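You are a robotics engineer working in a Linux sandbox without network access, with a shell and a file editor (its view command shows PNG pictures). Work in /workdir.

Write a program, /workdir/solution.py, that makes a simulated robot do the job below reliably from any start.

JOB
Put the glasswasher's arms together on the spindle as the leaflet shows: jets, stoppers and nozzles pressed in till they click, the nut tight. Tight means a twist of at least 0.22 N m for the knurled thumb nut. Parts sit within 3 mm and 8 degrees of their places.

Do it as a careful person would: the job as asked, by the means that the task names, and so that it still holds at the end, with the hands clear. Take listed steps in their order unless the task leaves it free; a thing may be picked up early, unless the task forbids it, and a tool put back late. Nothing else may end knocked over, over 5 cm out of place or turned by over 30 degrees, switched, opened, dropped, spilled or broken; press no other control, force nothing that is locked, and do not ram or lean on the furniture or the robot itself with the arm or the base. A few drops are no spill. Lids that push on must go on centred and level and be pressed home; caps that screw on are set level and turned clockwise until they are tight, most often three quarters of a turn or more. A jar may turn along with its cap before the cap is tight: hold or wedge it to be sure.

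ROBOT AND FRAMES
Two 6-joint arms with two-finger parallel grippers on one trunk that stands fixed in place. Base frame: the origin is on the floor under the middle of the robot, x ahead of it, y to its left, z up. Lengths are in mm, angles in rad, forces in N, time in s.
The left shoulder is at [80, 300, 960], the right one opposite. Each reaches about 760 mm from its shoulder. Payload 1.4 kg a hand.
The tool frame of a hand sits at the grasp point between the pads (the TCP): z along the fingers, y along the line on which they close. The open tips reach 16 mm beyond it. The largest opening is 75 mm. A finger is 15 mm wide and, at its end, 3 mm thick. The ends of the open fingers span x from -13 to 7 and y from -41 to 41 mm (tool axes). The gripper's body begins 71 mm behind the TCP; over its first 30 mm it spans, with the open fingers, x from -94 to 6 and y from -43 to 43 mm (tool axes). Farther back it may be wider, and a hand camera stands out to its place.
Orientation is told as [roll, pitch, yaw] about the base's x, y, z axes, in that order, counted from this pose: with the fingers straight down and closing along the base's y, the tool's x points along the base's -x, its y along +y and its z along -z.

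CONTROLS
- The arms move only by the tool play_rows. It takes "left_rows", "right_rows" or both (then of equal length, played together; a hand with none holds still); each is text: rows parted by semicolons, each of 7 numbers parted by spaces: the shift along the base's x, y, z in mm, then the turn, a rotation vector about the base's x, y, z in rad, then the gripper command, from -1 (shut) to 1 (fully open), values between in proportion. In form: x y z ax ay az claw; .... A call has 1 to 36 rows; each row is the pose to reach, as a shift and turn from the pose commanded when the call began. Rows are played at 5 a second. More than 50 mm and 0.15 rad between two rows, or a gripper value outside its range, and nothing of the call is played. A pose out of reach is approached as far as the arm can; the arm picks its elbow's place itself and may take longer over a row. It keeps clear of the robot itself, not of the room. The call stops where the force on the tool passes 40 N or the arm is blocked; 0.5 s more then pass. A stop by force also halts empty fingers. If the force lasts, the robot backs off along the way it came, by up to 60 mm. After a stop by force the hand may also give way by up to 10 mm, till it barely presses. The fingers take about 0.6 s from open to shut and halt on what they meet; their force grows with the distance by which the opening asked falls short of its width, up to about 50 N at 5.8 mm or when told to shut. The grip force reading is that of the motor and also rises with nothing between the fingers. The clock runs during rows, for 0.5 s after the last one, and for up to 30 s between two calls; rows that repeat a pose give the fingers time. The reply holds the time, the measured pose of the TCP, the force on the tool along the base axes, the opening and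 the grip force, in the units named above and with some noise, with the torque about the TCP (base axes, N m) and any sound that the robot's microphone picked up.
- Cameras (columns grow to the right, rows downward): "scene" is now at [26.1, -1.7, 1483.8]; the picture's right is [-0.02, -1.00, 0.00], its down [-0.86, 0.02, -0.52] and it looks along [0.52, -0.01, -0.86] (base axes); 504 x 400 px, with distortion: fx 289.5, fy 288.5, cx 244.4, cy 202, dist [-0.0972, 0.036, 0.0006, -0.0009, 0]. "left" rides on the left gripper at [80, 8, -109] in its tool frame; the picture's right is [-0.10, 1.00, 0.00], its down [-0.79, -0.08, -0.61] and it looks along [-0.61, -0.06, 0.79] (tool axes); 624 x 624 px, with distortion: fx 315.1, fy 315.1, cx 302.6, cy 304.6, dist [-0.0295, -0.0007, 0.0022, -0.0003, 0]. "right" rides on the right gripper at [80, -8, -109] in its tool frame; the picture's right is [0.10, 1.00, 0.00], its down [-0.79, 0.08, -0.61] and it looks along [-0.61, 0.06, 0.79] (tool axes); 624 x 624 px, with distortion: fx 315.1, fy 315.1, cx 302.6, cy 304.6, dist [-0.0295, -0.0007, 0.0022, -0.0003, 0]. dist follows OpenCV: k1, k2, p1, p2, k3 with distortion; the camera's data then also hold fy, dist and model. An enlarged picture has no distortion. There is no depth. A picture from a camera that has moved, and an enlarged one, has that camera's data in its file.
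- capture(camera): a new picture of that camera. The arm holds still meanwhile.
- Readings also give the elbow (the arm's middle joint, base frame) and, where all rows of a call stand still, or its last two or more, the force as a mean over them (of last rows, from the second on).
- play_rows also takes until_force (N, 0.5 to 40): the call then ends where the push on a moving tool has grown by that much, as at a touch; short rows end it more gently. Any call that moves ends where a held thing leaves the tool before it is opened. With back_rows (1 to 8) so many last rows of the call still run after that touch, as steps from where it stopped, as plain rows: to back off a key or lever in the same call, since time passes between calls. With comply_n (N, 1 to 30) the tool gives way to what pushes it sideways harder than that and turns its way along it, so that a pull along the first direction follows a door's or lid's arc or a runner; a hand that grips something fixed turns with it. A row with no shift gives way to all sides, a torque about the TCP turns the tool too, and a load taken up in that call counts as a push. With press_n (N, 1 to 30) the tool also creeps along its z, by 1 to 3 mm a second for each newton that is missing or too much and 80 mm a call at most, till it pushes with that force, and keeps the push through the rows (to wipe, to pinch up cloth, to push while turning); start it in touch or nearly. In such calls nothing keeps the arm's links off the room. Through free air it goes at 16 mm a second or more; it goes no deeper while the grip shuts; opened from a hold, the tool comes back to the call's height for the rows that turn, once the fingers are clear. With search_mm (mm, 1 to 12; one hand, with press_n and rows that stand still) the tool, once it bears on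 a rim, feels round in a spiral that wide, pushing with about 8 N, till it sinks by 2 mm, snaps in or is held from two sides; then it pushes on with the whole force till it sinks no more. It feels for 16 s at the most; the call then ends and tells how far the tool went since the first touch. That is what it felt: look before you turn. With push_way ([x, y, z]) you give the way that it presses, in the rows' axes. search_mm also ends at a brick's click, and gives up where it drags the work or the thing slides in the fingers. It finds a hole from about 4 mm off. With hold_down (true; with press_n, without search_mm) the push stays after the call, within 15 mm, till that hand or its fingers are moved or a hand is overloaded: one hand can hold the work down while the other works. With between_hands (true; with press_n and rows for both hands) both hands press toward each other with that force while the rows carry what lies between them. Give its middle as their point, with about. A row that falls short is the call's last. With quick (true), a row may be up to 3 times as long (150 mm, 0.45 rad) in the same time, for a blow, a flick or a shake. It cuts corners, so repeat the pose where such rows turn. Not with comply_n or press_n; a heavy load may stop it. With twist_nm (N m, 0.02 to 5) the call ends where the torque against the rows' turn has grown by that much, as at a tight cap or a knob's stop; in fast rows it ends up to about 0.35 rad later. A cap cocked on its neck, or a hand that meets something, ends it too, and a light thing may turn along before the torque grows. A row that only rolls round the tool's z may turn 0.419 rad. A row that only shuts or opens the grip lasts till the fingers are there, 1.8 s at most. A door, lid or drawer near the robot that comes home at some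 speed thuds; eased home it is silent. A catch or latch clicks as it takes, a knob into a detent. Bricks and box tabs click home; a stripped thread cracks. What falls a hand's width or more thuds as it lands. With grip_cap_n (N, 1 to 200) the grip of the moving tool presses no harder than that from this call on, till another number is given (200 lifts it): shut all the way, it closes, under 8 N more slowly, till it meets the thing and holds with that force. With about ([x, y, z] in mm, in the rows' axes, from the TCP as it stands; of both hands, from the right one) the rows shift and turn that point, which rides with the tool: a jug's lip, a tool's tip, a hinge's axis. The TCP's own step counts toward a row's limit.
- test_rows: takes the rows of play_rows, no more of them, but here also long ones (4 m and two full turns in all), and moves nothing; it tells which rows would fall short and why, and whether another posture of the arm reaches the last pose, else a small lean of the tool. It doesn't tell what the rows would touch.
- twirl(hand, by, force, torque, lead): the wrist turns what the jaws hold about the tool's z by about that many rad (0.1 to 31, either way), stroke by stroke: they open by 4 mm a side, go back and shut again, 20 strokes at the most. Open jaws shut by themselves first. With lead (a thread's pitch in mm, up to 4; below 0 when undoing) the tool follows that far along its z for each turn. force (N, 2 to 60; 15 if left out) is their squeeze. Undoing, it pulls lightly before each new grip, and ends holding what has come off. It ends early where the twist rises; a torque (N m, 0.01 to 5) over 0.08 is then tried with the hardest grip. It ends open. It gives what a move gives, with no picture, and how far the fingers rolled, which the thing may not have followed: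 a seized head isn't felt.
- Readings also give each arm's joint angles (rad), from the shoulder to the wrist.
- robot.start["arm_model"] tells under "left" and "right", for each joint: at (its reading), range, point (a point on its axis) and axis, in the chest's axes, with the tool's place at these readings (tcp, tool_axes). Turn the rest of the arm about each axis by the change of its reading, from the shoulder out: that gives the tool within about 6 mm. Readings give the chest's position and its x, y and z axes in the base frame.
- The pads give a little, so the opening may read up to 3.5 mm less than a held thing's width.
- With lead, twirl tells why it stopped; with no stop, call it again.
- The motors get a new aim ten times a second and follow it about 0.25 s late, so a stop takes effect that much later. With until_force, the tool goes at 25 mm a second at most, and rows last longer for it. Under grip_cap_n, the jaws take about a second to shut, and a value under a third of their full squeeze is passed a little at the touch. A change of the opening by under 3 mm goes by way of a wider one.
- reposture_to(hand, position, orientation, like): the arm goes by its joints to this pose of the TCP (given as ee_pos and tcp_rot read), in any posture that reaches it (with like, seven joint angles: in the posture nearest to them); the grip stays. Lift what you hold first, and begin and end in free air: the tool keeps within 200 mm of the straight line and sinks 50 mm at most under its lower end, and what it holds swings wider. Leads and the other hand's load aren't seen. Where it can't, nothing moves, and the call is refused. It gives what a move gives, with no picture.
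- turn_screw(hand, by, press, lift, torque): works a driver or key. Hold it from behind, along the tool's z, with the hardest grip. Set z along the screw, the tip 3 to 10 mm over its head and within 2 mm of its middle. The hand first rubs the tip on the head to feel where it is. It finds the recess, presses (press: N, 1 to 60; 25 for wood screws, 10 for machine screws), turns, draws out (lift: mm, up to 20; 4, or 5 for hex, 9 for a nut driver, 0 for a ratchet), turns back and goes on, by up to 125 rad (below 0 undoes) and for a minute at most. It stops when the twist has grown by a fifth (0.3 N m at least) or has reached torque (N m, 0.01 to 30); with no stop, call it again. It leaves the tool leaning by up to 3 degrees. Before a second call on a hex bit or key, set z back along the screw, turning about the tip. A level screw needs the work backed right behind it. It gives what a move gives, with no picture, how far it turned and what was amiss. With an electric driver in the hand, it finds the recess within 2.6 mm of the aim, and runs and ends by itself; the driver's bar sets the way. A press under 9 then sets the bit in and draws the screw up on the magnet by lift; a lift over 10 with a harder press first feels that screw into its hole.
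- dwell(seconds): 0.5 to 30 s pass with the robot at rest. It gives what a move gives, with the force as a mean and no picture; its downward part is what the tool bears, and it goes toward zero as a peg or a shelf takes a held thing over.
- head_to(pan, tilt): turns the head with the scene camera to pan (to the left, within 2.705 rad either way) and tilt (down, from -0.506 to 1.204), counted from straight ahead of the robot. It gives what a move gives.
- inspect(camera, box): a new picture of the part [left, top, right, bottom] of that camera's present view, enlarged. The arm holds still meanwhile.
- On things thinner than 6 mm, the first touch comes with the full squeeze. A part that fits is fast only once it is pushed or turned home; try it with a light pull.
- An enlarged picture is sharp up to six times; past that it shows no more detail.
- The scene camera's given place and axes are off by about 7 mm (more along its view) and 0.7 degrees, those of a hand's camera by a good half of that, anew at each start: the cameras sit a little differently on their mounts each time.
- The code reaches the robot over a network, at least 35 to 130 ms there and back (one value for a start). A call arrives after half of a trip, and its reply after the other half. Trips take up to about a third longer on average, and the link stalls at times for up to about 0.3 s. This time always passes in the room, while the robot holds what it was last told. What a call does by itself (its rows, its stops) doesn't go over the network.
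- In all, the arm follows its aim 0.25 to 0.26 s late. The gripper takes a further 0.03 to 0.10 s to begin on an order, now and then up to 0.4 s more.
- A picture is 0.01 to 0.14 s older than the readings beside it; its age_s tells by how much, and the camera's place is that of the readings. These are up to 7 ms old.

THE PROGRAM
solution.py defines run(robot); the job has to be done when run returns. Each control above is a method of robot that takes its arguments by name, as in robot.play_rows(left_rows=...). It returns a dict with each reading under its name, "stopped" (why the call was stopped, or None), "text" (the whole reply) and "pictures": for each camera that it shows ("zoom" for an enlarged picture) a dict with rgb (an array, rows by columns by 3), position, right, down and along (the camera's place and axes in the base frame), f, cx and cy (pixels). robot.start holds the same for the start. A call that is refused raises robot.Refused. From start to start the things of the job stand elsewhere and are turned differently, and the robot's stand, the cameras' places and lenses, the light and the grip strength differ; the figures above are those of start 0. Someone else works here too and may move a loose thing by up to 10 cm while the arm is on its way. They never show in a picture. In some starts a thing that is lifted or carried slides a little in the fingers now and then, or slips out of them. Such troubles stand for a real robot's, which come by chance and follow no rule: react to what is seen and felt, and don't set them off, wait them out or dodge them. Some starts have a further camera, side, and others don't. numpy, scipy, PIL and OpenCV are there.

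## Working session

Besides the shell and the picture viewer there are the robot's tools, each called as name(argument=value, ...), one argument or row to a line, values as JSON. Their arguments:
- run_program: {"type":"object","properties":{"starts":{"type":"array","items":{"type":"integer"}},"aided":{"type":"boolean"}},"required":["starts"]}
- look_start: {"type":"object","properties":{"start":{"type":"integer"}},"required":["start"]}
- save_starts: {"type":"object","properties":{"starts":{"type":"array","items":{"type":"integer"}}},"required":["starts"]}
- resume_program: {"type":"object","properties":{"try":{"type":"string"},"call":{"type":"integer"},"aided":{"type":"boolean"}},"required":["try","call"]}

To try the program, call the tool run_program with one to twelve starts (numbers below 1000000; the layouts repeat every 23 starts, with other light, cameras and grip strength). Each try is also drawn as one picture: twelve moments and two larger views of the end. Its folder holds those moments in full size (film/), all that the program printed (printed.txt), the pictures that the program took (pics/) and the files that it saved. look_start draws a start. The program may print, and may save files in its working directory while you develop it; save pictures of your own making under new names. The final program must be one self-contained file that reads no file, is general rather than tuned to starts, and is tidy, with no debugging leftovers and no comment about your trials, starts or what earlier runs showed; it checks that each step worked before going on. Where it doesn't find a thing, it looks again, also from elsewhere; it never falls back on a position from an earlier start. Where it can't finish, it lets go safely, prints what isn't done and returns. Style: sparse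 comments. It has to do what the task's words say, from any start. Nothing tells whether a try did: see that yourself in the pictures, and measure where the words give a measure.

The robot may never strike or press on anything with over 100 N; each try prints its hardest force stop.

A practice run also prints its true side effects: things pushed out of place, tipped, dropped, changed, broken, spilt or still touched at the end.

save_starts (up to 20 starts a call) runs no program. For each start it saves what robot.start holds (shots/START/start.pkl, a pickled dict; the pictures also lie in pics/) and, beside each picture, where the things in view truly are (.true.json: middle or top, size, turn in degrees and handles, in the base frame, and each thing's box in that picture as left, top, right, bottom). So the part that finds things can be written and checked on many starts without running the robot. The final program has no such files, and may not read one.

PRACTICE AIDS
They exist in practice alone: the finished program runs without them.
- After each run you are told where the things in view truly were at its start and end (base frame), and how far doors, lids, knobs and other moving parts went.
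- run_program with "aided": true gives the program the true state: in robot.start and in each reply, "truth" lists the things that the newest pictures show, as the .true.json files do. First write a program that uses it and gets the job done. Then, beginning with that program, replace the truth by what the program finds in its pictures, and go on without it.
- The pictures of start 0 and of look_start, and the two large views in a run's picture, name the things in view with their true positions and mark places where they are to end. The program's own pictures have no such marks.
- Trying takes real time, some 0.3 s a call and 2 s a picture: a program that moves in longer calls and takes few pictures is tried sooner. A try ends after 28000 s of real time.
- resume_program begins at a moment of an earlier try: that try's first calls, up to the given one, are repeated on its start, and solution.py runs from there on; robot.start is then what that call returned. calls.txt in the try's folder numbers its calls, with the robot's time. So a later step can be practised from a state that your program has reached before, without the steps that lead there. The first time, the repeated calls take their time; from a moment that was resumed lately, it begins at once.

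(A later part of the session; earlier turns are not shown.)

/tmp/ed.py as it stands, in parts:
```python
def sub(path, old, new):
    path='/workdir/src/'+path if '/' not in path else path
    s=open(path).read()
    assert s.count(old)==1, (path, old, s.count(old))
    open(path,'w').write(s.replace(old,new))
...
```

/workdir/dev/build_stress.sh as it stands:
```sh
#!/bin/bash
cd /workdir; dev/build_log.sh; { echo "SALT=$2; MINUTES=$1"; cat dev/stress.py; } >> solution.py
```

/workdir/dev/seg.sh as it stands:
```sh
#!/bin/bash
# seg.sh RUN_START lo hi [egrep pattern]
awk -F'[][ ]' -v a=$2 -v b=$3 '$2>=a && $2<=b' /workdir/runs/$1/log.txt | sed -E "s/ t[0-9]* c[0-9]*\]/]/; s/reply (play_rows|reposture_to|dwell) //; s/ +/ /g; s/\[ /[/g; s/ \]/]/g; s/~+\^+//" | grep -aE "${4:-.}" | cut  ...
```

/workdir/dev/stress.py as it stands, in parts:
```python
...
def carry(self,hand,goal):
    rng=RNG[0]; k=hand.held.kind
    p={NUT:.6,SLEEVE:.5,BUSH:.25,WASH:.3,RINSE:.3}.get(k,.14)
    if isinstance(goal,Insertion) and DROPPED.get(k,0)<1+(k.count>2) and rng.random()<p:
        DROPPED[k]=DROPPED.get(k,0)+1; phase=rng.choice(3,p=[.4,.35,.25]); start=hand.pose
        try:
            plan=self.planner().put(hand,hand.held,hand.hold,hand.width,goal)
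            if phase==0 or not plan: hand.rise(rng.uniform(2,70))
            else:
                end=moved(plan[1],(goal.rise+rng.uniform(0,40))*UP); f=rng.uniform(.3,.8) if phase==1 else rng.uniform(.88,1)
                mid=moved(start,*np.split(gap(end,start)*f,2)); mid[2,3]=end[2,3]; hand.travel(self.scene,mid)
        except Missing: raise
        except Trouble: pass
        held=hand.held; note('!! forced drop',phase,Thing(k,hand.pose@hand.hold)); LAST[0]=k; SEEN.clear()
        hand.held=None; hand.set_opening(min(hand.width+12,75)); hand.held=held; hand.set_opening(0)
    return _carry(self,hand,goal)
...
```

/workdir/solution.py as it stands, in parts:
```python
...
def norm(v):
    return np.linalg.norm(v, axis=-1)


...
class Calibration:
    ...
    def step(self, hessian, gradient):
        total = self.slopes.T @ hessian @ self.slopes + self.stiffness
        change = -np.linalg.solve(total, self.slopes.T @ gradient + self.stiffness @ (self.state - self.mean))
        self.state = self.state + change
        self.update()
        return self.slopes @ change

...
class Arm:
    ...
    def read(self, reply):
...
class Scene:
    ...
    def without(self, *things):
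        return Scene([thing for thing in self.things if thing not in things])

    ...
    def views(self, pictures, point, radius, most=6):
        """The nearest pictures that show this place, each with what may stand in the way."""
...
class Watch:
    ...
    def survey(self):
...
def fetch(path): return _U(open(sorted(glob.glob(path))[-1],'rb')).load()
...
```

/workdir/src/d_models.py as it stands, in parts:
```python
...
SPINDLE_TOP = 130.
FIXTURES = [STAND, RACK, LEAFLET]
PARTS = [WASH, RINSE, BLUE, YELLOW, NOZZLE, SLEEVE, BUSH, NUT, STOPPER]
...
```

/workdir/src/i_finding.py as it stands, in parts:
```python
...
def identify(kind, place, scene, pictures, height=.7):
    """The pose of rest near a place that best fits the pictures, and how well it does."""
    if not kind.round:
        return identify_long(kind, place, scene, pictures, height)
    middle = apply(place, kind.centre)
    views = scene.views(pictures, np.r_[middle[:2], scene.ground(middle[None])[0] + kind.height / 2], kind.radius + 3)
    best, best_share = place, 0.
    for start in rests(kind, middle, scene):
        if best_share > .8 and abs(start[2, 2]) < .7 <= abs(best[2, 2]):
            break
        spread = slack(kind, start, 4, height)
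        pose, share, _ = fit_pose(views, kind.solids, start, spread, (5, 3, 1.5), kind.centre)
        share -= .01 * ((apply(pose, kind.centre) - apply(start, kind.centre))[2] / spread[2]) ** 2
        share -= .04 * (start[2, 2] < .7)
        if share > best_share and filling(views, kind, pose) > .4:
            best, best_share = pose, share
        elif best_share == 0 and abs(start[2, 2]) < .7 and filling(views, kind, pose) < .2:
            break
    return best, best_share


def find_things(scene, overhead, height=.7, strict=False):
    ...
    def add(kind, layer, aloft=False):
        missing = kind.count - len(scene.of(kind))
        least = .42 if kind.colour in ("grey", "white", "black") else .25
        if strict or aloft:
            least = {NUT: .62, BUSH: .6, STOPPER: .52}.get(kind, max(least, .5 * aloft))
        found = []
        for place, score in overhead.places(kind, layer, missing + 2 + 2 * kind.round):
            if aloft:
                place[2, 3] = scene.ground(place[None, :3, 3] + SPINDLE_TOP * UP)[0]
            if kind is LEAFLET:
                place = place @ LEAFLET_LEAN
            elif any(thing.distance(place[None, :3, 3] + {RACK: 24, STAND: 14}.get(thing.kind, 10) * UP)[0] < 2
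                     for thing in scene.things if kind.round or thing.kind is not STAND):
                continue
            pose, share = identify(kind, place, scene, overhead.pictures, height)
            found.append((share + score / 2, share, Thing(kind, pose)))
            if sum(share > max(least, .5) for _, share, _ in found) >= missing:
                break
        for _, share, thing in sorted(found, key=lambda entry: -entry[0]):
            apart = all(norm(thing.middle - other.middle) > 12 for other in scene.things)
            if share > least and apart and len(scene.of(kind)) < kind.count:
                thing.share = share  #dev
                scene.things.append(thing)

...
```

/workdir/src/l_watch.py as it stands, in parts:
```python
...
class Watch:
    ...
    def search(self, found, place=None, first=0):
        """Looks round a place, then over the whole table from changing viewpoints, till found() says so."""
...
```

```bash
cd /workdir && python3 - <<'E'
exec(open('/workdir/dev/ed.py').read())
sub('i_finding.py','''    best, best_share = place, 0.
''','''    best, best_share = place, 0.
    if kind.colour in COLOURLESS and all(norm(picture.eye - middle) > 490 for picture, _ in views):
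        return best, best_share
''')
sub('i_finding.py','''kind.colour in ("grey", "white", "black") else''','''kind.colour in COLOURLESS else''')
sub('d_models.py','''FIXTURES = [''','''COLOURLESS = ("grey", "white", "black")
FIXTURES = [''')
E
cat > /tmp/t.py <<'E'
exec(open('/workdir/dev/lib.py').read())
for d in sorted(glob.glob('runs/04[34]_start*')):
    job=fetch(sorted(glob.glob(d+'/keep/*step.pkl'))[0]); P=fetch(d+'/keep/*survey.pkl'); sc=job.scene
    print(d[5:],max(round(norm(sc.without(t).views(P,t.middle,t.kind.radius+3)[0][0].eye-t.middle)) for t in sc.things if t.kind.round),end='; ')
E
python3 /tmp/t.py; dev/build_stress.sh 75 1 && python3 dev/lint.py solution.py | grep undefined
```

```text
043_start101 410; 043_start43 393; 043_start44 366; 043_start45 387; 043_start46 364; 043_start47 359; 043_start48 368; 043_start50 365; 043_start51 365; 043_start57 369; 043_start63 357; 043_start95 384; 044_start74 366; 044_start75 387; 044_start76 397; 044_start77 348; 044_start79 367; 044_start81 388; 044_start82 379; 044_start83 393; 044_start84 378; 044_start85 366; 044_start87 402; 044_start88 375; undefined self top
```

run_program(
  starts=[207,208,209,211,212,213,215,218,220,224,227,228],
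  aided=true,
)

```text
start 207: the program ran to its end; ended at 2420 s after 1179 calls; force stops 0; side effects: none; picture: runs/045_start207/film.png
truly, at the start (base frame, mm): plastic wash arm middle [500.0, 148.0, 753.0], turned 8.0 degrees; spacer sleeve middle [442.0, 440.0, 755.0], turned -74.0 degrees; steel rinse arm middle [630.0, 358.0, 751.0], turned 77.0 degrees; bearing bush middle [511.0, 372.0, 746.0], turned -94.0 degrees; bearing bush middle [513.0, 267.0, 746.0], turned 79.0 degrees; knurled thumb nut middle [637.0, -158.0, 749.0], turned -1.0 degrees; yellow wash jet middle [621.0, -502.0, 751.0], turned -176.0 degrees; blue wash jet middle [364.0, -14.0, 751.0], turned -28.0 degrees; blue wash jet middle [359.0, -335.0, 751.0], turned 13.0 degrees; blue wash jet middle [500.0, -256.0, 751.0], turned -88.0 degrees; blue wash jet middle [386.0, -474.0, 751.0], turned 69.0 degrees; yellow wash jet middle [639.0, -398.0, 751.0], turned -26.0 degrees; end stopper middle [456.0, -219.0, 749.0], turned 151.0 degrees; end stopper middle [482.0, -534.0, 749.0], turned 93.0 degrees; red rinse nozzle middle [381.0, -75.0, 751.0], turned -131.0 degrees; red rinse nozzle middle [340.0, -251.0, 751.0], turned -149.0 degrees
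truly, at the end (base frame, mm): plastic wash arm middle [544.0, -50.0, 785.0], turned -90.0 degrees; spacer sleeve middle [545.0, -50.0, 809.0], turned 103.0 degrees; steel rinse arm middle [546.0, -50.0, 836.0], turned 0.0 degrees; bearing bush middle [546.0, -50.0, 848.0], turned -138.0 degrees; bearing bush middle [545.0, -50.0, 766.0], turned 48.0 degrees; knurled thumb nut middle [545.0, -50.0, 863.0], turned -34.0 degrees; yellow wash jet middle [544.0, 66.0, 801.0], turned -131.0 degrees; blue wash jet middle [544.0, 33.0, 801.0], turned -92.0 degrees; blue wash jet middle [544.0, 0.0, 801.0], turned 28.0 degrees; blue wash jet middle [544.0, -133.0, 801.0], turned -162.0 degrees; blue wash jet middle [544.0, -100.0, 801.0], turned 148.0 degrees; yellow wash jet middle [544.0, -166.0, 801.0], turned 2.0 degrees; end stopper middle [544.0, -199.0, 800.0], turned 151.0 degrees; end stopper middle [544.0, 99.0, 800.0], turned -60.0 degrees; red rinse nozzle middle [606.0, -51.0, 851.0], turned -162.0 degrees; red rinse nozzle middle [661.0, -51.0, 851.0], turned -117.0 degrees

start 208: the program ran to its end; ended at 2424 s after 1153 calls; force stops 0; side effects: none; picture: runs/045_start208/film.png
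truly, at the start (base frame, mm): plastic wash arm middle [528.0, 250.0, 753.0], turned -20.0 degrees; spacer sleeve middle [439.0, 446.0, 755.0], turned -108.0 degrees; steel rinse arm middle [499.0, 371.0, 751.0], turned -1.0 degrees; bearing bush middle [554.0, 532.0, 746.0], turned 179.0 degrees; bearing bush middle [553.0, 441.0, 746.0], turned -78.0 degrees; knurled thumb nut middle [390.0, 49.0, 749.0], turned 100.0 degrees; yellow wash jet middle [587.0, -124.0, 751.0], turned 111.0 degrees; blue wash jet middle [544.0, 0.0, 756.0], turned -17.0 degrees; blue wash jet middle [470.0, -385.0, 751.0], turned 32.0 degrees; blue wash jet middle [394.0, -104.0, 751.0], turned 54.0 degrees; blue wash jet middle [602.0, -378.0, 751.0], turned 165.0 degrees; yellow wash jet middle [644.0, -412.0, 751.0], turned -87.0 degrees; end stopper middle [422.0, -298.0, 749.0], turned 22.0 degrees; end stopper middle [630.0, -173.0, 749.0], turned 125.0 degrees; red rinse nozzle middle [509.0, 90.0, 751.0], turned 160.0 degrees; red rinse nozzle middle [622.0, -57.0, 751.0], turned 51.0 degrees
truly, at the end (base frame, mm): plastic wash arm middle [545.0, 49.0, 785.0], turned -90.0 degrees; spacer sleeve middle [546.0, 49.0, 809.0], turned -30.0 degrees; steel rinse arm middle [546.0, 50.0, 836.0], turned 0.0 degrees; bearing bush middle [545.0, 50.0, 848.0], turned 167.0 degrees; bearing bush middle [545.0, 50.0, 766.0], turned -115.0 degrees; knurled thumb nut middle [545.0, 50.0, 863.0], turned 38.0 degrees; yellow wash jet middle [544.0, -67.0, 801.0], turned 139.0 degrees; blue wash jet middle [545.0, 99.0, 801.0], turned -34.0 degrees; blue wash jet middle [545.0, 132.0, 801.0], turned 168.0 degrees; blue wash jet middle [545.0, -1.0, 801.0], turned 54.0 degrees; blue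 wash jet middle [545.0, -34.0, 801.0], turned -120.0 degrees; end stopper middle [544.0, -100.0, 800.0], turned 35.0 degrees; end stopper middle [546.0, 198.0, 800.0], turned 173.0 degrees; red rinse nozzle middle [606.0, 51.0, 852.0], turned 160.0 degrees; red rinse nozzle middle [661.0, 51.0, 852.0], turned 149.0 degrees; red rinse nozzle middle [486.0, 49.0, 851.0], turned -80.0 degrees

start 209: the program ran to its end; ended at 2598 s after 1253 calls; force stops 0; side effects: none; picture: runs/045_start209/film.png
truly, at the start (base frame, mm): plastic wash arm middle [521.0, 443.0, 753.0], turned 0.0 degrees; spacer sleeve middle [682.0, 84.0, 755.0], turned -121.0 degrees; steel rinse arm middle [507.0, 206.0, 751.0], turned -44.0 degrees; bearing bush middle [433.0, 368.0, 746.0], turned -80.0 degrees; bearing bush middle [347.0, 111.0, 746.0], turned 153.0 degrees; knurled thumb nut middle [396.0, 35.0, 749.0], turned 88.0 degrees; yellow wash jet middle [415.0, -395.0, 751.0], turned 150.0 degrees; blue wash jet middle [374.0, -303.0, 751.0], turned 167.0 degrees; blue wash jet middle [474.0, -45.0, 756.0], turned 147.0 degrees; blue wash jet middle [535.0, -221.0, 751.0], turned -59.0 degrees; blue wash jet middle [320.0, -184.0, 751.0], turned -109.0 degrees; yellow wash jet middle [596.0, 27.0, 751.0], turned 53.0 degrees; end stopper middle [638.0, -507.0, 749.0], turned -39.0 degrees; end stopper middle [615.0, -209.0, 749.0], turned -54.0 degrees; red rinse nozzle middle [493.0, 35.0, 751.0], turned 151.0 degrees; red rinse nozzle middle [345.0, -86.0, 751.0], turned 66.0 degrees
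truly, at the end (base frame, mm): plastic wash arm middle [544.0, -50.0, 785.0], turned -90.0 degrees; spacer sleeve middle [545.0, -50.0, 809.0], turned -120.0 degrees; steel rinse arm middle [544.0, -50.0, 836.0], turned 0.0 degrees; bearing bush middle [545.0, -51.0, 766.0], turned -155.0 degrees; bearing bush middle [545.0, -50.0, 848.0], turned -143.0 degrees; knurled thumb nut middle [545.0, -50.0, 863.0], turned 87.0 degrees; yellow wash jet middle [544.0, 66.0, 801.0], turned -165.0 degrees; blue wash jet middle [544.0, -100.0, 801.0], turned -178.0 degrees; blue wash jet middle [544.0, 33.0, 801.0], turned 50.0 degrees; blue wash jet middle [544.0, -133.0, 801.0], turned -54.0 degrees; blue wash jet middle [544.0, 0.0, 801.0], turned -77.0 degrees; yellow wash jet middle [544.0, -166.0, 801.0], turned 8.0 degrees; end stopper middle [544.0, 99.0, 800.0], turned -8.0 degrees; end stopper middle [544.0, -199.0, 800.0], turned -55.0 degrees; red rinse nozzle middle [429.0, -50.0, 851.0], turned 25.0 degrees; red rinse nozzle middle [604.0, -50.0, 851.0], turned 37.0 degrees

start 211: the program ran to its end; ended at 2769 s after 1413 calls; force stops 0; side effects: arm nozzle3 on the floor; picture: runs/045_start211/film.png
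truly, at the start (base frame, mm): plastic wash arm middle [557.0, 188.0, 753.0], turned -2.0 degrees; spacer sleeve middle [350.0, -22.0, 755.0], turned 22.0 degrees; steel rinse arm middle [708.0, 376.0, 751.0], turned -107.0 degrees; bearing bush middle [363.0, 86.0, 746.0], turned 94.0 degrees; bearing bush middle [537.0, 417.0, 746.0], turned 139.0 degrees; knurled thumb nut middle [384.0, -280.0, 749.0], turned 133.0 degrees; yellow wash jet middle [462.0, -197.0, 751.0], turned 27.0 degrees; blue wash jet middle [611.0, 2.0, 751.0], turned -28.0 degrees; blue wash jet middle [348.0, -229.0, 751.0], turned 142.0 degrees; blue wash jet middle [529.0, -169.0, 756.0], turned 175.0 degrees; blue wash jet middle [476.0, -528.0, 751.0], turned -59.0 degrees; yellow wash jet middle [633.0, -241.0, 751.0], turned 104.0 degrees; end stopper middle [516.0, -502.0, 749.0], turned 176.0 degrees; end stopper middle [612.0, -509.0, 749.0], turned -166.0 degrees; red rinse nozzle middle [413.0, -65.0, 751.0], turned -133.0 degrees; red rinse nozzle middle [673.0, -406.0, 751.0], turned -169.0 degrees
truly, at the end (base frame, mm): plastic wash arm middle [545.0, -51.0, 785.0], turned -90.0 degrees; spacer sleeve middle [545.0, -49.0, 809.0], turned 22.0 degrees; steel rinse arm middle [544.0, -50.0, 836.0], turned 180.0 degrees; bearing bush middle [545.0, -50.0, 766.0], turned 59.0 degrees; bearing bush middle [545.0, -51.0, 848.0], turned 95.0 degrees; knurled thumb nut middle [545.0, -50.0, 863.0], turned 130.0 degrees; yellow wash jet middle [545.0, -167.0, 801.0], turned 29.0 degrees; blue wash jet middle [545.0, -1.0, 801.0], turned -27.0 degrees; blue wash jet middle [545.0, -134.0, 801.0], turned 144.0 degrees; blue wash jet middle [544.0, 32.0, 801.0], turned -65.0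 degrees; blue wash jet middle [545.0, -101.0, 801.0], turned 7.0 degrees; yellow wash jet middle [544.0, 65.0, 801.0], turned 134.0 degrees; end stopper middle [544.0, 98.0, 800.0], turned 160.0 degrees; end stopper middle [545.0, -200.0, 800.0], turned -136.0 degrees; red rinse nozzle middle [604.0, -50.0, 851.0], turned 167.0 degrees; red rinse nozzle middle [429.0, -49.0, 852.0], turned -165.0 degrees

start 212: the program ran to its end; ended at 2318 s after 1102 calls; force stops 0; side effects: none; picture: runs/045_start212/film.png
truly, at the start (base frame, mm): plastic wash arm middle [589.0, 39.0, 753.0], turned -166.0 degrees; spacer sleeve middle [642.0, 196.0, 755.0], turned 6.0 degrees; steel rinse arm middle [441.0, 142.0, 751.0], turned 179.0 degrees; bearing bush middle [377.0, 229.0, 746.0], turned -87.0 degrees; bearing bush middle [412.0, 289.0, 746.0], turned 91.0 degrees; knurled thumb nut middle [644.0, -308.0, 749.0], turned 69.0 degrees; yellow wash jet middle [600.0, -525.0, 751.0], turned -90.0 degrees; blue wash jet middle [369.0, -144.0, 751.0], turned -50.0 degrees; blue wash jet middle [479.0, -241.0, 753.0], turned 135.0 degrees; blue wash jet middle [541.0, -672.0, 751.0], turned -51.0 degrees; blue wash jet middle [603.0, -576.0, 751.0], turned -6.0 degrees; yellow wash jet middle [282.0, -316.0, 751.0], turned 115.0 degrees; end stopper middle [553.0, -282.0, 749.0], turned 163.0 degrees; end stopper middle [431.0, -279.0, 749.0], turned -60.0 degrees; red rinse nozzle middle [599.0, -441.0, 751.0], turned -180.0 degrees; red rinse nozzle middle [420.0, -675.0, 751.0], turned -124.0 degrees
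truly, at the end (base frame, mm): plastic wash arm middle [494.0, -201.0, 785.0], turned -90.0 degrees; spacer sleeve middle [495.0, -200.0, 809.0], turned 146.0 degrees; steel rinse arm middle [496.0, -200.0, 836.0], turned -180.0 degrees; bearing bush middle [495.0, -200.0, 766.0], turned -132.0 degrees; bearing bush middle [495.0, -200.0, 848.0], turned 46.0 degrees; knurled thumb nut middle [495.0, -200.0, 863.0], turned 62.0 degrees; yellow wash jet middle [495.0, -317.0, 801.0], turned -59.0 degrees; blue wash jet middle [495.0, -251.0, 801.0], turned -79.0 degrees; blue wash jet middle [494.0, -118.0, 801.0], turned 90.0 degrees; blue wash jet middle [495.0, -284.0, 801.0], turned -6.0 degrees; blue wash jet middle [494.0, -151.0, 801.0], turned 37.0 degrees; yellow wash jet middle [494.0, -85.0, 801.0], turned 43.0 degrees; end stopper middle [495.0, -350.0, 800.0], turned 164.0 degrees; end stopper middle [494.0, -52.0, 800.0], turned -14.0 degrees; red rinse nozzle middle [556.0, -200.0, 851.0], turned -179.0 degrees; red rinse nozzle middle [436.0, -200.0, 851.0], turned -93.0 degrees

start 213: the program ran to its end; ended at 1275 s after 616 calls; force stops 0; side effects: none; picture: runs/045_start213/film.png
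truly, at the start (base frame, mm): plastic wash arm middle [599.0, 205.0, 753.0], turned 6.0 degrees; spacer sleeve middle [591.0, 341.0, 755.0], turned 5.0 degrees; steel rinse arm middle [627.0, 284.0, 751.0], turned 3.0 degrees; bearing bush middle [455.0, 323.0, 746.0], turned -4.0 degrees; bearing bush middle [368.0, 421.0, 746.0], turned -156.0 degrees; knurled thumb nut middle [419.0, 76.0, 749.0], turned -110.0 degrees; yellow wash jet middle [501.0, -508.0, 751.0], turned -62.0 degrees; blue wash jet middle [442.0, -505.0, 751.0], turned -45.0 degrees; blue wash jet middle [469.0, -67.0, 756.0], turned -179.0 degrees; blue wash jet middle [375.0, -377.0, 751.0], turned -31.0 degrees; blue wash jet middle [416.0, -426.0, 751.0], turned 127.0 degrees; yellow wash jet middle [484.0, -122.0, 751.0], turned -64.0 degrees; end stopper middle [335.0, -170.0, 749.0], turned -16.0 degrees; end stopper middle [454.0, -184.0, 749.0], turned -159.0 degrees; red rinse nozzle middle [368.0, -442.0, 751.0], turned -40.0 degrees; red rinse nozzle middle [529.0, -91.0, 756.0], turned 88.0 degrees
truly, at the end (base frame, mm): plastic wash arm middle [545.0, -50.0, 785.0], turned -90.0 degrees; spacer sleeve middle [545.0, -51.0, 809.0], turned -40.0 degrees; steel rinse arm middle [492.0, -2.0, 786.0], turned -22.0 degrees; bearing bush middle [545.0, -50.0, 766.0], turned -64.0 degrees; bearing bush middle [368.0, 421.0, 746.0], turned -156.0 degrees; knurled thumb nut middle [421.0, 79.0, 749.0], turned -111.0 degrees; yellow wash jet middle [545.0, -166.0, 801.0], turned -17.0 degrees; blue wash jet middle [545.0, -100.0, 801.0], turned 0.0 degrees; blue wash jet middle [545.0, 0.0, 801.0], turned -59.0 degrees; blue wash jet middle [545.0, -133.0, 801.0], turned -1.0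 degrees; blue wash jet middle [546.0, 33.0, 801.0], turned 171.0 degrees; yellow wash jet middle [546.0, 66.0, 801.0], turned -65.0 degrees; end stopper middle [546.0, 99.0, 800.0], turned 14.0 degrees; end stopper middle [545.0, -199.0, 800.0], turned -158.0 degrees; red rinse nozzle middle [368.0, -442.0, 751.0], turned -40.0 degrees; red rinse nozzle middle [349.0, 17.0, 751.0], turned -151.0 degrees

start 215: the program ran to its end; ended at 1632 s after 856 calls; force stops 0; side effects: none; picture: runs/045_start215/film.png
truly, at the start (base frame, mm): plastic wash arm middle [539.0, 242.0, 753.0], turned 13.0 degrees; spacer sleeve middle [421.0, 377.0, 755.0], turned -22.0 degrees; steel rinse arm middle [670.0, 464.0, 751.0], turned -123.0 degrees; bearing bush middle [482.0, 455.0, 746.0], turned 16.0 degrees; bearing bush middle [537.0, 359.0, 746.0], turned -11.0 degrees; knurled thumb nut middle [462.0, -26.0, 749.0], turned 177.0 degrees; yellow wash jet middle [403.0, -151.0, 751.0], turned 174.0 degrees; blue wash jet middle [419.0, -110.0, 751.0], turned -64.0 degrees; blue wash jet middle [547.0, -422.0, 751.0], turned 4.0 degrees; blue wash jet middle [619.0, -136.0, 751.0], turned -84.0 degrees; blue wash jet middle [365.0, -95.0, 751.0], turned -99.0 degrees; yellow wash jet middle [600.0, -198.0, 751.0], turned -55.0 degrees; end stopper middle [408.0, -54.0, 749.0], turned 48.0 degrees; end stopper middle [651.0, -333.0, 749.0], turned 77.0 degrees; red rinse nozzle middle [394.0, -283.0, 751.0], turned 177.0 degrees; red rinse nozzle middle [364.0, -26.0, 751.0], turned -56.0 degrees
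truly, at the end (base frame, mm): plastic wash arm middle [544.0, 49.0, 785.0], turned -90.0 degrees; spacer sleeve middle [546.0, 50.0, 809.0], turned -68.0 degrees; steel rinse arm middle [544.0, 50.0, 836.0], turned 180.0 degrees; bearing bush middle [545.0, 50.0, 766.0], turned -30.0 degrees; bearing bush middle [518.0, 373.0, 756.0], turned -10.0 degrees; knurled thumb nut middle [462.0, -26.0, 749.0], turned 177.0 degrees; yellow wash jet middle [544.0, -67.0, 801.0], turned 173.0 degrees; blue wash jet middle [544.0, 99.0, 801.0], turned -49.0 degrees; blue wash jet middle [544.0, -1.0, 801.0], turned 48.0 degrees; blue wash jet middle [544.0, -34.0, 801.0], turned -100.0 degrees; yellow wash jet middle [544.0, 165.0, 801.0], turned -29.0 degrees; end stopper middle [544.0, -100.0, 800.0], turned 33.0 degrees; end stopper middle [544.0, 198.0, 800.0], turned 136.0 degrees; red rinse nozzle middle [394.0, -283.0, 751.0], turned 177.0 degrees; red rinse nozzle middle [364.0, -26.0, 751.0], turned -56.0 degrees; red rinse nozzle middle [362.0, -324.0, 751.0], turned 18.0 degrees

start 218: the program ran to its end; ended at 2166 s after 1035 calls; force stops 0; side effects: none; picture: runs/045_start218/film.png
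truly, at the start (base frame, mm): plastic wash arm middle [550.0, 238.0, 753.0], turned -175.0 degrees; spacer sleeve middle [375.0, 141.0, 755.0], turned -68.0 degrees; steel rinse arm middle [545.0, 352.0, 751.0], turned 15.0 degrees; bearing bush middle [442.0, 467.0, 746.0], turned -87.0 degrees; bearing bush middle [378.0, 18.0, 746.0], turned -127.0 degrees; knurled thumb nut middle [411.0, -85.0, 749.0], turned -14.0 degrees; yellow wash jet middle [396.0, -297.0, 751.0], turned -161.0 degrees; blue wash jet middle [486.0, 67.0, 751.0], turned 5.0 degrees; blue wash jet middle [404.0, -466.0, 751.0], turned 35.0 degrees; blue wash jet middle [617.0, -366.0, 751.0], turned -68.0 degrees; blue wash jet middle [652.0, -298.0, 751.0], turned -91.0 degrees; yellow wash jet middle [434.0, -265.0, 763.0], turned -2.0 degrees; end stopper middle [427.0, -146.0, 749.0], turned 131.0 degrees; end stopper middle [605.0, -487.0, 749.0], turned 77.0 degrees; red rinse nozzle middle [572.0, -86.0, 756.0], turned -138.0 degrees; red rinse nozzle middle [339.0, -232.0, 751.0], turned 114.0 degrees
truly, at the end (base frame, mm): plastic wash arm middle [545.0, -1.0, 785.0], turned 90.0 degrees; spacer sleeve middle [545.0, 0.0, 809.0], turned -68.0 degrees; steel rinse arm middle [545.0, -1.0, 836.0], turned 0.0 degrees; bearing bush middle [546.0, 0.0, 848.0], turned -146.0 degrees; bearing bush middle [545.0, 0.0, 766.0], turned -142.0 degrees; knurled thumb nut middle [545.0, 0.0, 863.0], turned -29.0 degrees; yellow wash jet middle [545.0, -117.0, 801.0], turned -146.0 degrees; blue wash jet middle [545.0, -84.0, 801.0], turned -117.0 degrees; blue wash jet middle [545.0, -51.0, 801.0], turned 96.0 degrees; blue wash jet middle [545.0, 82.0, 801.0], turned 150.0 degrees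; blue wash jet middle [545.0, 49.0, 801.0], turned -77.0 degrees; yellow wash jet middle [545.0, 115.0, 801.0], turned 23.0 degrees; end stopper middle [545.0, -150.0, 800.0], turned 131.0 degrees; end stopper middle [545.0, 148.0, 800.0], turned 137.0 degrees; red rinse nozzle middle [605.0, -1.0, 852.0], turned -123.0 degrees; red rinse nozzle middle [430.0, -1.0, 851.0], turned 101.0 degrees

start 220: the program ran to its end; ended at 1622 s after 807 calls; force stops 0; side effects: arm bush1 on the floor; picture: runs/045_start220/film.png
truly, at the start (base frame, mm): plastic wash arm middle [525.0, 155.0, 753.0], turned -165.0 degrees; spacer sleeve middle [422.0, 268.0, 755.0], turned 17.0 degrees; steel rinse arm middle [656.0, 272.0, 751.0], turned -8.0 degrees; bearing bush middle [411.0, 426.0, 746.0], turned 98.0 degrees; bearing bush middle [380.0, 352.0, 746.0], turned -80.0 degrees; knurled thumb nut middle [396.0, -137.0, 749.0], turned 102.0 degrees; yellow wash jet middle [619.0, -117.0, 751.0], turned 108.0 degrees; blue wash jet middle [414.0, -230.0, 751.0], turned 121.0 degrees; blue wash jet middle [462.0, -300.0, 763.0], turned -87.0 degrees; blue wash jet middle [671.0, -284.0, 751.0], turned -106.0 degrees; blue wash jet middle [561.0, -535.0, 751.0], turned 84.0 degrees; yellow wash jet middle [665.0, -79.0, 751.0], turned 178.0 degrees; end stopper middle [560.0, -493.0, 749.0], turned 65.0 degrees; end stopper middle [602.0, -161.0, 749.0], turned -75.0 degrees; red rinse nozzle middle [332.0, -131.0, 751.0], turned -154.0 degrees; red rinse nozzle middle [510.0, -93.0, 751.0], turned 135.0 degrees
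truly, at the end (base frame, mm): plastic wash arm middle [545.0, -51.0, 785.0], turned -90.0 degrees; spacer sleeve middle [545.0, -50.0, 809.0], turned -159.0 degrees; steel rinse arm middle [546.0, -50.0, 836.0], turned 0.0 degrees; bearing bush middle [545.0, -50.0, 766.0], turned 22.0 degrees; knurled thumb nut middle [545.0, -50.0, 864.0], turned 133.0 degrees; yellow wash jet middle [545.0, 65.0, 801.0], turned 77.0 degrees; blue wash jet middle [545.0, -1.0, 801.0], turned 121.0 degrees; blue wash jet middle [545.0, -101.0, 801.0], turned -42.0 degrees; blue wash jet middle [545.0, 32.0, 801.0], turned -76.0 degrees; blue wash jet middle [545.0, -134.0, 801.0], turned 129.0 degrees; yellow wash jet middle [545.0, -167.0, 801.0], turned 104.0 degrees; end stopper middle [545.0, 98.0, 800.0], turned -160.0 degrees; end stopper middle [545.0, -200.0, 800.0], turned -75.0 degrees; red rinse nozzle middle [486.0, -50.0, 851.0], turned 176.0 degrees; red rinse nozzle middle [661.0, -50.0, 851.0], turned 106.0 degrees; red rinse nozzle middle [606.0, -50.0, 851.0], turned -179.0 degrees

start 224: the program ran to its end; ended at 1978 s after 982 calls; force stops 0; side effects: none; picture: runs/045_start224/film.png
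truly, at the start (base frame, mm): plastic wash arm middle [342.0, 66.0, 753.0], turned -88.0 degrees; spacer sleeve middle [645.0, 139.0, 755.0], turned -16.0 degrees; steel rinse arm middle [547.0, 307.0, 751.0], turned -16.0 degrees; bearing bush middle [419.0, 155.0, 746.0], turned 11.0 degrees; bearing bush middle [452.0, 446.0, 746.0], turned -33.0 degrees; knurled thumb nut middle [353.0, -407.0, 749.0], turned 103.0 degrees; yellow wash jet middle [396.0, -323.0, 751.0], turned -167.0 degrees; blue wash jet middle [554.0, 34.0, 756.0], turned 31.0 degrees; blue wash jet middle [640.0, -126.0, 751.0], turned -116.0 degrees; blue wash jet middle [404.0, -471.0, 751.0], turned 92.0 degrees; blue wash jet middle [515.0, -181.0, 751.0], turned -88.0 degrees; yellow wash jet middle [397.0, -83.0, 751.0], turned -49.0 degrees; end stopper middle [644.0, -296.0, 749.0], turned 156.0 degrees; end stopper middle [397.0, -177.0, 749.0], turned -134.0 degrees; red rinse nozzle middle [478.0, 59.0, 751.0], turned 169.0 degrees; red rinse nozzle middle [456.0, -74.0, 751.0], turned -25.0 degrees
truly, at the end (base frame, mm): plastic wash arm middle [544.0, 0.0, 785.0], turned -90.0 degrees; spacer sleeve middle [546.0, 0.0, 809.0], turned -31.0 degrees; steel rinse arm middle [545.0, -1.0, 836.0], turned 0.0 degrees; bearing bush middle [545.0, 0.0, 766.0], turned -4.0 degrees; bearing bush middle [545.0, 0.0, 848.0], turned -78.0 degrees; knurled thumb nut middle [545.0, 0.0, 863.0], turned 145.0 degrees; yellow wash jet middle [544.0, -116.0, 801.0], turned -151.0 degrees; blue wash jet middle [544.0, 50.0, 801.0], turned 92.0 degrees; blue wash jet middle [544.0, 83.0, 801.0], turned -86.0 degrees; blue wash jet middle [544.0, -50.0, 801.0], turned 153.0 degrees; blue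 wash jet middle [544.0, -83.0, 801.0], turned -88.0 degrees; yellow wash jet middle [544.0, 116.0, 801.0], turned 103.0 degrees; end stopper middle [544.0, 149.0, 800.0], turned -158.0 degrees; end stopper middle [544.0, -149.0, 800.0], turned -134.0 degrees; red rinse nozzle middle [660.0, -1.0, 851.0], turned -30.0 degrees; red rinse nozzle middle [485.0, -1.0, 851.0], turned -55.0 degrees

start 227: the program ran to its end; ended at 869 s after 376 calls; force stops 0; side effects: none; picture: runs/045_start227/film.png
truly, at the start (base frame, mm): plastic wash arm middle [539.0, 179.0, 753.0], turned -1.0 degrees; spacer sleeve middle [434.0, 54.0, 755.0], turned 66.0 degrees; steel rinse arm middle [527.0, 255.0, 751.0], turned -1.0 degrees; bearing bush middle [492.0, 341.0, 746.0], turned 154.0 degrees; bearing bush middle [679.0, 91.0, 746.0], turned 64.0 degrees; knurled thumb nut middle [675.0, -224.0, 749.0], turned -65.0 degrees; yellow wash jet middle [554.0, -522.0, 751.0], turned -164.0 degrees; blue wash jet middle [397.0, -418.0, 751.0], turned 128.0 degrees; blue wash jet middle [536.0, -221.0, 751.0], turned 23.0 degrees; blue wash jet middle [489.0, -144.0, 751.0], turned 98.0 degrees; blue wash jet middle [353.0, -145.0, 751.0], turned -133.0 degrees; yellow wash jet middle [521.0, 40.0, 756.0], turned 107.0 degrees; end stopper middle [583.0, -170.0, 749.0], turned 153.0 degrees; end stopper middle [414.0, -466.0, 749.0], turned -65.0 degrees; red rinse nozzle middle [543.0, -143.0, 756.0], turned -65.0 degrees; red rinse nozzle middle [374.0, -375.0, 751.0], turned 162.0 degrees
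truly, at the end (base frame, mm): plastic wash arm middle [375.0, 145.0, 762.0], turned 180.0 degrees; spacer sleeve middle [437.0, 49.0, 755.0], turned 67.0 degrees; steel rinse arm middle [527.0, 255.0, 751.0], turned -1.0 degrees; bearing bush middle [492.0, 341.0, 746.0], turned 154.0 degrees; bearing bush middle [545.0, -50.0, 766.0], turned 19.0 degrees; knurled thumb nut middle [675.0, -224.0, 749.0], turned -65.0 degrees; yellow wash jet middle [554.0, -522.0, 751.0], turned -164.0 degrees; blue wash jet middle [397.0, -418.0, 751.0], turned 128.0 degrees; blue wash jet middle [536.0, -221.0, 751.0], turned 23.0 degrees; blue wash jet middle [489.0, -144.0, 751.0], turned 98.0 degrees; blue wash jet middle [353.0, -145.0, 751.0], turned -133.0 degrees; yellow wash jet middle [359.0, 2.0, 751.0], turned 91.0 degrees; end stopper middle [434.0, -195.0, 749.0], turned 151.0 degrees; end stopper middle [414.0, -466.0, 749.0], turned -65.0 degrees; red rinse nozzle middle [357.0, -210.0, 751.0], turned -64.0 degrees; red rinse nozzle middle [374.0, -375.0, 751.0], turned 162.0 degrees

start 228: the program ran to its end; ended at 3746 s after 1930 calls; force stops 0; side effects: arm nozzle2 on the floor; arm nozzle3 is still touched; picture: runs/045_start228/film.png
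truly, at the start (base frame, mm): plastic wash arm middle [546.0, 89.0, 753.0], turned -1.0 degrees; spacer sleeve middle [613.0, 279.0, 755.0], turned -8.0 degrees; steel rinse arm middle [492.0, 199.0, 751.0], turned -1.0 degrees; bearing bush middle [461.0, 315.0, 746.0], turned 160.0 degrees; bearing bush middle [378.0, -15.0, 746.0], turned -150.0 degrees; knurled thumb nut middle [646.0, -242.0, 749.0], turned 7.0 degrees; yellow wash jet middle [629.0, -295.0, 751.0], turned -57.0 degrees; blue wash jet middle [372.0, -257.0, 751.0], turned 113.0 degrees; blue wash jet middle [434.0, -275.0, 751.0], turned 104.0 degrees; blue wash jet middle [563.0, -584.0, 751.0], turned -125.0 degrees; yellow wash jet middle [641.0, -53.0, 751.0], turned 14.0 degrees; end stopper middle [415.0, -549.0, 749.0], turned -10.0 degrees; end stopper middle [358.0, -382.0, 749.0], turned -119.0 degrees; red rinse nozzle middle [387.0, -143.0, 751.0], turned -138.0 degrees; red rinse nozzle middle [524.0, -160.0, 756.0], turned 46.0 degrees; red rinse nozzle middle [517.0, -575.0, 751.0], turned -85.0 degrees
truly, at the end (base frame, mm): plastic wash arm middle [545.0, -101.0, 785.0], turned 90.0 degrees; spacer sleeve middle [545.0, -100.0, 809.0], turned -61.0 degrees; steel rinse arm middle [527.0, -74.0, 806.0], turned 3.0 degrees; bearing bush middle [545.0, -100.0, 830.0], turned 116.0 degrees; bearing bush middle [477.0, -48.0, 746.0], turned -108.0 degrees; knurled thumb nut middle [545.0, -100.0, 864.0], turned 7.0 degrees; yellow wash jet middle [544.0, 15.0, 801.0], turned 147.0 degrees; blue wash jet middle [545.0, -184.0, 801.0], turned 116.0 degrees; blue wash jet middle [545.0, -151.0, 801.0], turned 120.0 degrees; blue wash jet middle [545.0, -18.0, 801.0], turned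 -72.0 degrees; blue wash jet middle [545.0, -51.0, 801.0], turned -81.0 degrees; yellow wash jet middle [545.0, -217.0, 801.0], turned 50.0 degrees; end stopper middle [544.0, 48.0, 800.0], turned 50.0 degrees; end stopper middle [546.0, -250.0, 800.0], turned -105.0 degrees; red rinse nozzle middle [488.0, -130.0, 752.0], turned -147.0 degrees; red rinse nozzle middle [475.0, -102.0, 752.0], turned 14.0 degrees
```

```bash
cd /workdir; for s in 207 208 209 211 212 213 215 218 220 224 227 228; do echo "== $s: $(grep -aE 'END|STOP' runs/045_start$s/log.txt | tr '\n' ' ' | cut -c1-150)"; grep -aE 'forced drop|left the tool' runs/045_start$s/log.txt | sed -E "s/ t[0-9]+ c[0-9]+//; s/!! forced drop//; s/yaw.*//; s/ +reply.*left the tool.*/ real/" | tr '\n' ' ' | tr -s ' '; echo; done
```

```text
== 207: [1179 t2420 c302] END left 0 [] wall 52.39 MB 228 
[144] 1 blue jet@[471.7 -62.3 856. ] [362] 0 stopper@[ 483.3 -529.2 798.6] [501] 0 sleeve@[435.6 445.3 803.9] [683] 0 nut@[ 636.6 -150.7 818.7] [935] 0 nozzle@[ 383.8 -368.4 800.4] [999] 0 nozzle@[ 341.5 -249. 844.6] 
== 208: [1153 t2424 c272] END left 0 [] wall 52.77 MB 238 
[112] 0 wash arm@[524.3 247.6 826.3] [404] 1 stopper@[483.2 190.7 837.9] [528] 0 sleeve@[440.5 443.8 825.1] [664] real [742] 0 nut@[395.3 42.5 806.3] [994] 1 nozzle@[609.8 16.8 881.8] 
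== 209: [1253 t2598 c351] END left 0 [] wall 57.68 MB 228 
[600] 2 bush@[543.7 -49.4 911.2] [669] 0 nut@[401.9 32.1 842.5] [974] 2 nozzle@[608.1 -72.8 902.2] [1081] 1 nozzle@[ 363. -107.6 878.9] 
== 211: [1412 t2762 c223] STOP Hopeless('a part is not to be found') [1413 t2769 c223] END left 1 ['nozzle'] wall 56.80 MB 228 
[171] 1 blue jet@[ 509.8 -275.3 855.8] [368] 0 stopper@[ 507.7 -501.9 801.7] [479] 0 sleeve@[340.8 -24.6 800.6] [630] 0 nut@[ 413.6 -359. 832.1] [874] 0 nozzle@[ 671.6 -408.1 803.9] [958] 0 nozzle@[ 349.7 -166.7 848.1] 
== 212: [1102 t2318 c395] END left 0 [] wall 52.47 MB 237 
[143] 2 blue jet@[ 478.8 -241.3 829.6] [249] 0 yellow jet@[ 285.8 -318.7 792.9] [331] real [520] 2 sleeve@[ 511. -156.1 889.8] [664] real [790] 1 nut@[ 570.1 -258.4 930.1] 
== 213: [615 t1241 c536] STOP Hopeless('rinse arm: no way to get at it') [616 t1275 c536] END left 7 ['rinse arm'] wall 35.85 MB 229 
[382] 2 sleeve@[540.6 -55. 894.9] [400] 2 rinse arm@[545.2 -44.5 909.1] 
== 215: [855 t1624 c140] STOP Hopeless('a part is not to be found') [856 t1632 c140] END left 6 ['bush'] wall 35.18 MB 229 
[297] 2 yellow jet@[527.4 140.6 856.5] [505] 0 bush@[537.3 351.9 840.7] 
== 218: [1035 t2166 c187] END left 0 [] wall 47.09 MB 235 
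[133] 0 wash arm@[552.2 236. 815.1] [218] 0 blue jet@[493.9 61.3 844.1] [287] 2 blue jet@[ 553.5 -102.8 834.9] [679] 0 nut@[422. -85.7 801.1] 
== 220: [807 t1622 c132] END left 0 [] wall 36.14 MB 234 
[354] 1 sleeve@[518.6 22.3 922.1] [462] 2 rinse arm@[548. -48.6 925.8] [483] 2 bush@[541.8 -39.5 913.8] [511] 0 nut@[ 402.1 -137.7 808.2] 
== 224: [982 t1978 c191] END left 0 [] wall 44.75 MB 227 
[70] 0 bush@[445.7 453.1 814.2] [303] 2 yellow jet@[526.2 111.8 840. ] [500] real [848] 2 nozzle@[ 519.8 -272.2 805. ] 
== 227: [375 t860 c196] STOP Hopeless('wash arm: too many tries') [376 t869 c196] END left 17 ['wash arm'] wall 21.81 MB 229 
[159] 1 wash arm@[540.1 103.7 896.5] 
== 228: [1930 t3746 c498] STOP abort wall time [1930 t3746 c498] END left 4 ['nozzle'] wall 75.12 MB 239 
[70] 2 bush@[549.7 -91.9 890.3] [251] 2 yellow jet@[ 570.2 -220.5 861.1] [510] 2 rinse arm@[554.4 -67.8 909.4] [654] 0 nut@[ 659. -237.1 798.4] [941] 1 nozzle@[ 484.1 -145.5 892.6] 
```

```bash
cd /workdir && P='drop|!! rec|review|true pl|relay|measure|rake|== fit|STOP|tumble'; for s in 220:bush 228:rinse; do n=$(grep -a "forced drop . ${s#*:}" runs/045_start${s%:*}/log.txt | tail -1 | sed -E 's/^\[([0-9]+).*/\1/'); W=150 dev/seg.sh 045_start${s%:*} $n $((n+14)) "$P"; echo; done; n=$(grep -a "forced drop . bush" runs/045_start215/log.txt | tail -1 | sed -E 's/^\[([0-9]+).*/\1/'); W=150 dev/seg.sh 045_start215 $n $((n+150)) "$P"
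```

```text
[483] !! forced drop 2 bush@[541.8 -39.5 913.8] yaw-43.6 tilt0.3
[485] !! recover Missing bush@[541.6 -40.1 914.] yaw-43.7 tilt0.4
[488] measure bush@[547.8 -52.1 841.5] yaw-0.0 tilt0.0 0.43 [-2.5 2.05 -8.87] [4.51 -6.63 0.] True 411
[492] measure bush@[547.8 -52.1 841.5] yaw-0.0 tilt0.0 0.45 [-1.36 3.08 -5.27] [19.4 4.65 -0.01] True 354
[495] measure bush@[547.8 -52.1 841.5] yaw-0.0 tilt0.0 0.35 [-0.28 0.58 -0.6] [1.25 -0.57 -0.] True 279
[496] measure bush@[547.6 -51.5 840.9] yaw-0.0 tilt1.4 0.38 [0.07 0.21 0.04] [-0.21 0.37 -0.] True 227
[496] == fit nut [547.83 -52.06 853.5] 0.76

[510] !! forced drop 2 rinse arm@[554.4 -67.8 909.4] yaw0.3 tilt0.3
[512] !! recover Missing rinse arm@[557.9 -69.9 916.3] yaw0.6 tilt1.3
[515] measure rinse arm@[559.4 -96.3 823.5] yaw0.3 tilt0.0 0.32 [0.09 0.04 -0.04] [-0. 0.01 -0.03] False 390
[519] measure rinse arm@[559.4 -96.3 823.5] yaw0.3 tilt0.0 0.38 [0.11 -0.28 -0.21] [0. -0. -0.06] False 375

[505] !! forced drop 0 bush@[537.3 351.9 840.7] yaw-0.0 tilt1.9
[507] !! recover Missing bush@[538. 352. 842.6] yaw-0.0 tilt1.7
[525] review lacking ['bush']
[525] true places {(545.0, 50.0, 766.0): 0, (518.0, 373.0, 756.0): 90}
[584] review lacking ['bush']
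[584] true places {(545.0, 50.0, 766.0): 0, (518.0, 373.0, 756.0): 90}
[642] review lacking ['bush']
[642] true places {(545.0, 50.0, 766.0): 0, (518.0, 373.0, 756.0): 90}
```

```bash
cd /workdir && python3 - <<'E'
import glob,re,collections,numpy as np
M=collections.defaultdict(list)
for f in glob.glob('runs/04[0345]_start*/log.txt'):
    for l in open(f,errors='ignore'):
        m=re.search(r'^\[(\d+) .*\] measure ([a-z ]+)@\[([^]]*)\].*tilt([\d.]+) ([\d.]+) \[([^]]*)\]',l)
        if m:
            z=float(m[3].split()[2])
            if z in(759.5,771.5,793.5,823.5,841.5): M[m[2],z].append((float(m[5]),f[5:17].split('/')[0],m[1],round(np.linalg.norm([float(x) for x in m[6].split()]),1)))
for k,v in M.items(): v.sort(); print(k,len(v),'median',v[len(v)//2][0],' '.join(f'{a}:{b}:{c}:{d}' for a,b,c,d in v[:9]))
E
P='drop|!! rec|review|true pl|relay|measure|rake|== fit|STOP|closed'; W=150 dev/seg.sh 045_start227 159 300 "$P"; W=150 dev/seg.sh 045_start228 519 530 "$P"
```

```text
('bush', 759.5) 48 median 0.74 0.33:045_start228:75:3.8 0.67:043_start63:80:1.2 0.69:040_start6:77:2.1 0.69:044_start76:187:2.0 0.7:044_start88:82:0.5 0.7:045_start211:82:1.2 0.71:040_start18:80:0.8 0.71:040_start3:78:1.1 0.71:040_start7:81:1.0
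('wash arm', 771.5) 48 median 0.59 0.47:043_start51:123:0.9 0.5:040_start10:227:0.3 0.5:040_start15:161:0.5 0.51:040_start16:273:1.9 0.52:044_start74:124:1.5 0.52:045_start208:160:2.5 0.53:040_start14:185:1.3 0.53:043_start101:206:1.0 0.53:045_start212:132:0.7
('sleeve', 793.5) 53 median 0.84 0.17:045_start212:529:0.6 0.22:045_start220:359:1.8 0.24:045_start220:366:3.0 0.26:045_start212:525:1.9 0.26:045_start220:363:3.3 0.29:045_start212:536:2.3 0.77:044_start84:485:1.4 0.8:040_start3:415:1.1 0.81:043_start43:428:1.0
('rinse arm', 823.5) 57 median 0.67 0.31:045_start213:405:0.2 0.32:045_start228:515:0.1 0.35:045_start228:594:3.7 0.36:045_start213:412:2.1 0.37:045_start213:409:3.4 0.37:045_start228:526:3.7 0.38:045_start228:519:0.4 0.38:045_start228:566:1.7 0.39:045_start228:575:3.3
('bush', 841.5) 56 median 0.75 0.31:045_start228:625:3.0 0.33:045_start228:631:3.8 0.35:045_start220:495:0.9 0.38:045_start228:642:4.5 0.39:045_start228:633:4.4 0.43:045_start220:488:9.4 0.44:045_start228:621:5.8 0.45:045_start220:492:6.3 0.52:045_start215:695:8.5
[159] !! forced drop 1 wash arm@[540.1 103.7 896.5] yaw-29.6 tilt0.4
[161] !! recover Missing wash arm@[541.6 101.8 904.5] yaw-30.1 tilt0.5
[185] review wash arm@[559. 152.4 766.3] yaw-30.0 tilt176.5 0.76 lacking []
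[185] true places {(559.0, 155.0, 753.0): 180}
[185] relay wash arm@[559. 152.4 766.3] yaw-30.0 tilt176.5 T[369.8 101.1 767.7] h-155 l-0 8.17
[188] measure wash arm@[559. 152.4 766.3] yaw-30.0 tilt176.5 0.92 [0.13 0.62 -0.18] [-0.03 -0.04 0.05] True 249
[192] measure wash arm@[559.1 153. 766.1] yaw-30.0 tilt176.5 0.89 [0.22 -0.19 0.17] [-0.03 -0.04 0.01] True 236
[193] closed 33.40 53.10 width 34.00
[195] !! recover Trouble no way to put it down
[197] carry T[499.5 185.9 771.4] h-29 l0 drop 0.00
[205] measure wash arm@[559.3 152.9 766.3] yaw-30.0 tilt176.5 0.90 [0.45 0.5 0.26] [-0.01 -0.01 0.23] True 250
[205] relay wash arm@[559.8 153.4 766.6] yaw-29.7 tilt176.5 T[369.8 101.1 767.7] h-155 l-0 10.16
[208] measure wash arm@[559.8 153.4 766.6] yaw-29.7 tilt176.5 0.91 [0.25 -0.44 -0.07] [-0.02 -0.02 -0.01] True 251
[212] measure wash arm@[560. 152.9 766.5] yaw-29.7 tilt176.5 0.89 [0.52 0.58 0.04] [-0.02 -0.03 0.09] True 236
[213] closed 33.30 52.80 width 34.00
[215] carry T[430. 135.1 769.] h-155 l0 drop 0.00
[223] !! recover Trouble out of reach
[226] relay wash arm@[371.5 100.9 764.5] yaw-154.9 tilt109.8 None None
[226] !! recover Missing wash arm@[371.5 100.9 764.5] yaw-154.9 tilt109.8
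[249] review wash arm@[393.3 65.1 765.6] yaw26.7 tilt179.5 0.82 lacking []
[249] true places {(559.0, 155.0, 753.0): 180, (559.0, 155.0, 787.0): 179, (560.0, 154.0, 783.0): 177, (560.0, 155.0, 753.0): 180, (559.0, 156.0, 790.
[249] relay wash arm@[393.3 65.1 765.6] yaw26.7 tilt179.5 T[375. 162.2 767.7] h-180 l-0 6.02
[255] measure wash arm@[393.3 65.1 765.6] yaw26.7 tilt179.5 0.97 [0.44 1.05 0.32] [0.01 -0.03 0.14] True 250
[260] measure wash arm@[393.8 66.2 765.9] yaw26.8 tilt179.5 0.95 [0.91 0.49 0.55] [0.04 -0.1 0.03] True 235
[261] closed 33.20 53.20 width 34.00
[263] !! recover Trouble no way to put it down
[265] carry T[332.9 35.2 771.1] h27 l-0 drop 0.00
[273] measure wash arm@[394.7 66.7 766.5] yaw26.9 tilt179.5 0.98 [-0.24 -0.46 -0.14] [-0.01 -0.01 -0.07] True 248
[273] relay wash arm@[394.4 66.2 766.3] yaw26.8 tilt179.6 T[375. 162.2 767.7] h-180 l-0 8.02
[276] measure wash arm@[394.4 66.2 766.3] yaw26.8 tilt179.6 0.97 [0.29 -0.05 0.13] [-0. 0. 0.04] True 252
[280] measure wash arm@[394.7 66.2 766.4] yaw26.8 tilt179.6 0.97 [-0.6 0.54 -0.24] [0.01 -0.04 0.09] True 232
[281] closed 33.40 53.20 width 34.00
[283] !! recover Trouble no way to put it down
[285] carry T[333.6 35.7 771.2] h26 l-0 drop 0.00
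[293] measure wash arm@[394.1 66.7 766.2] yaw26.9 tilt179.6 0.97 [0.09 0.36 0.06] [-0. -0.01 -0.05] True 249
[293] relay wash arm@[394.2 67.1 766.3] yaw26.9 tilt179.6 T[375. 162.2 767.7] h-180 l-0 10.02
[296] measure wash arm@[394.2 67.1 766.3] yaw26.9 tilt179.6 0.98 [0.36 0.06 0.21] [-0.01 0.01 0.01] True 252
[519] measure rinse arm@[559.4 -96.3 823.5] yaw0.3 tilt0.0 0.38 [0.11 -0.28 -0.21] [0. -0. -0.06] False 375
[526] measure rinse arm@[559.4 -96.3 823.5] yaw0.3 tilt0.0 0.37 [-1.46 -3.21 -0.95] [-0. -0.01 -1.08] False 398
```

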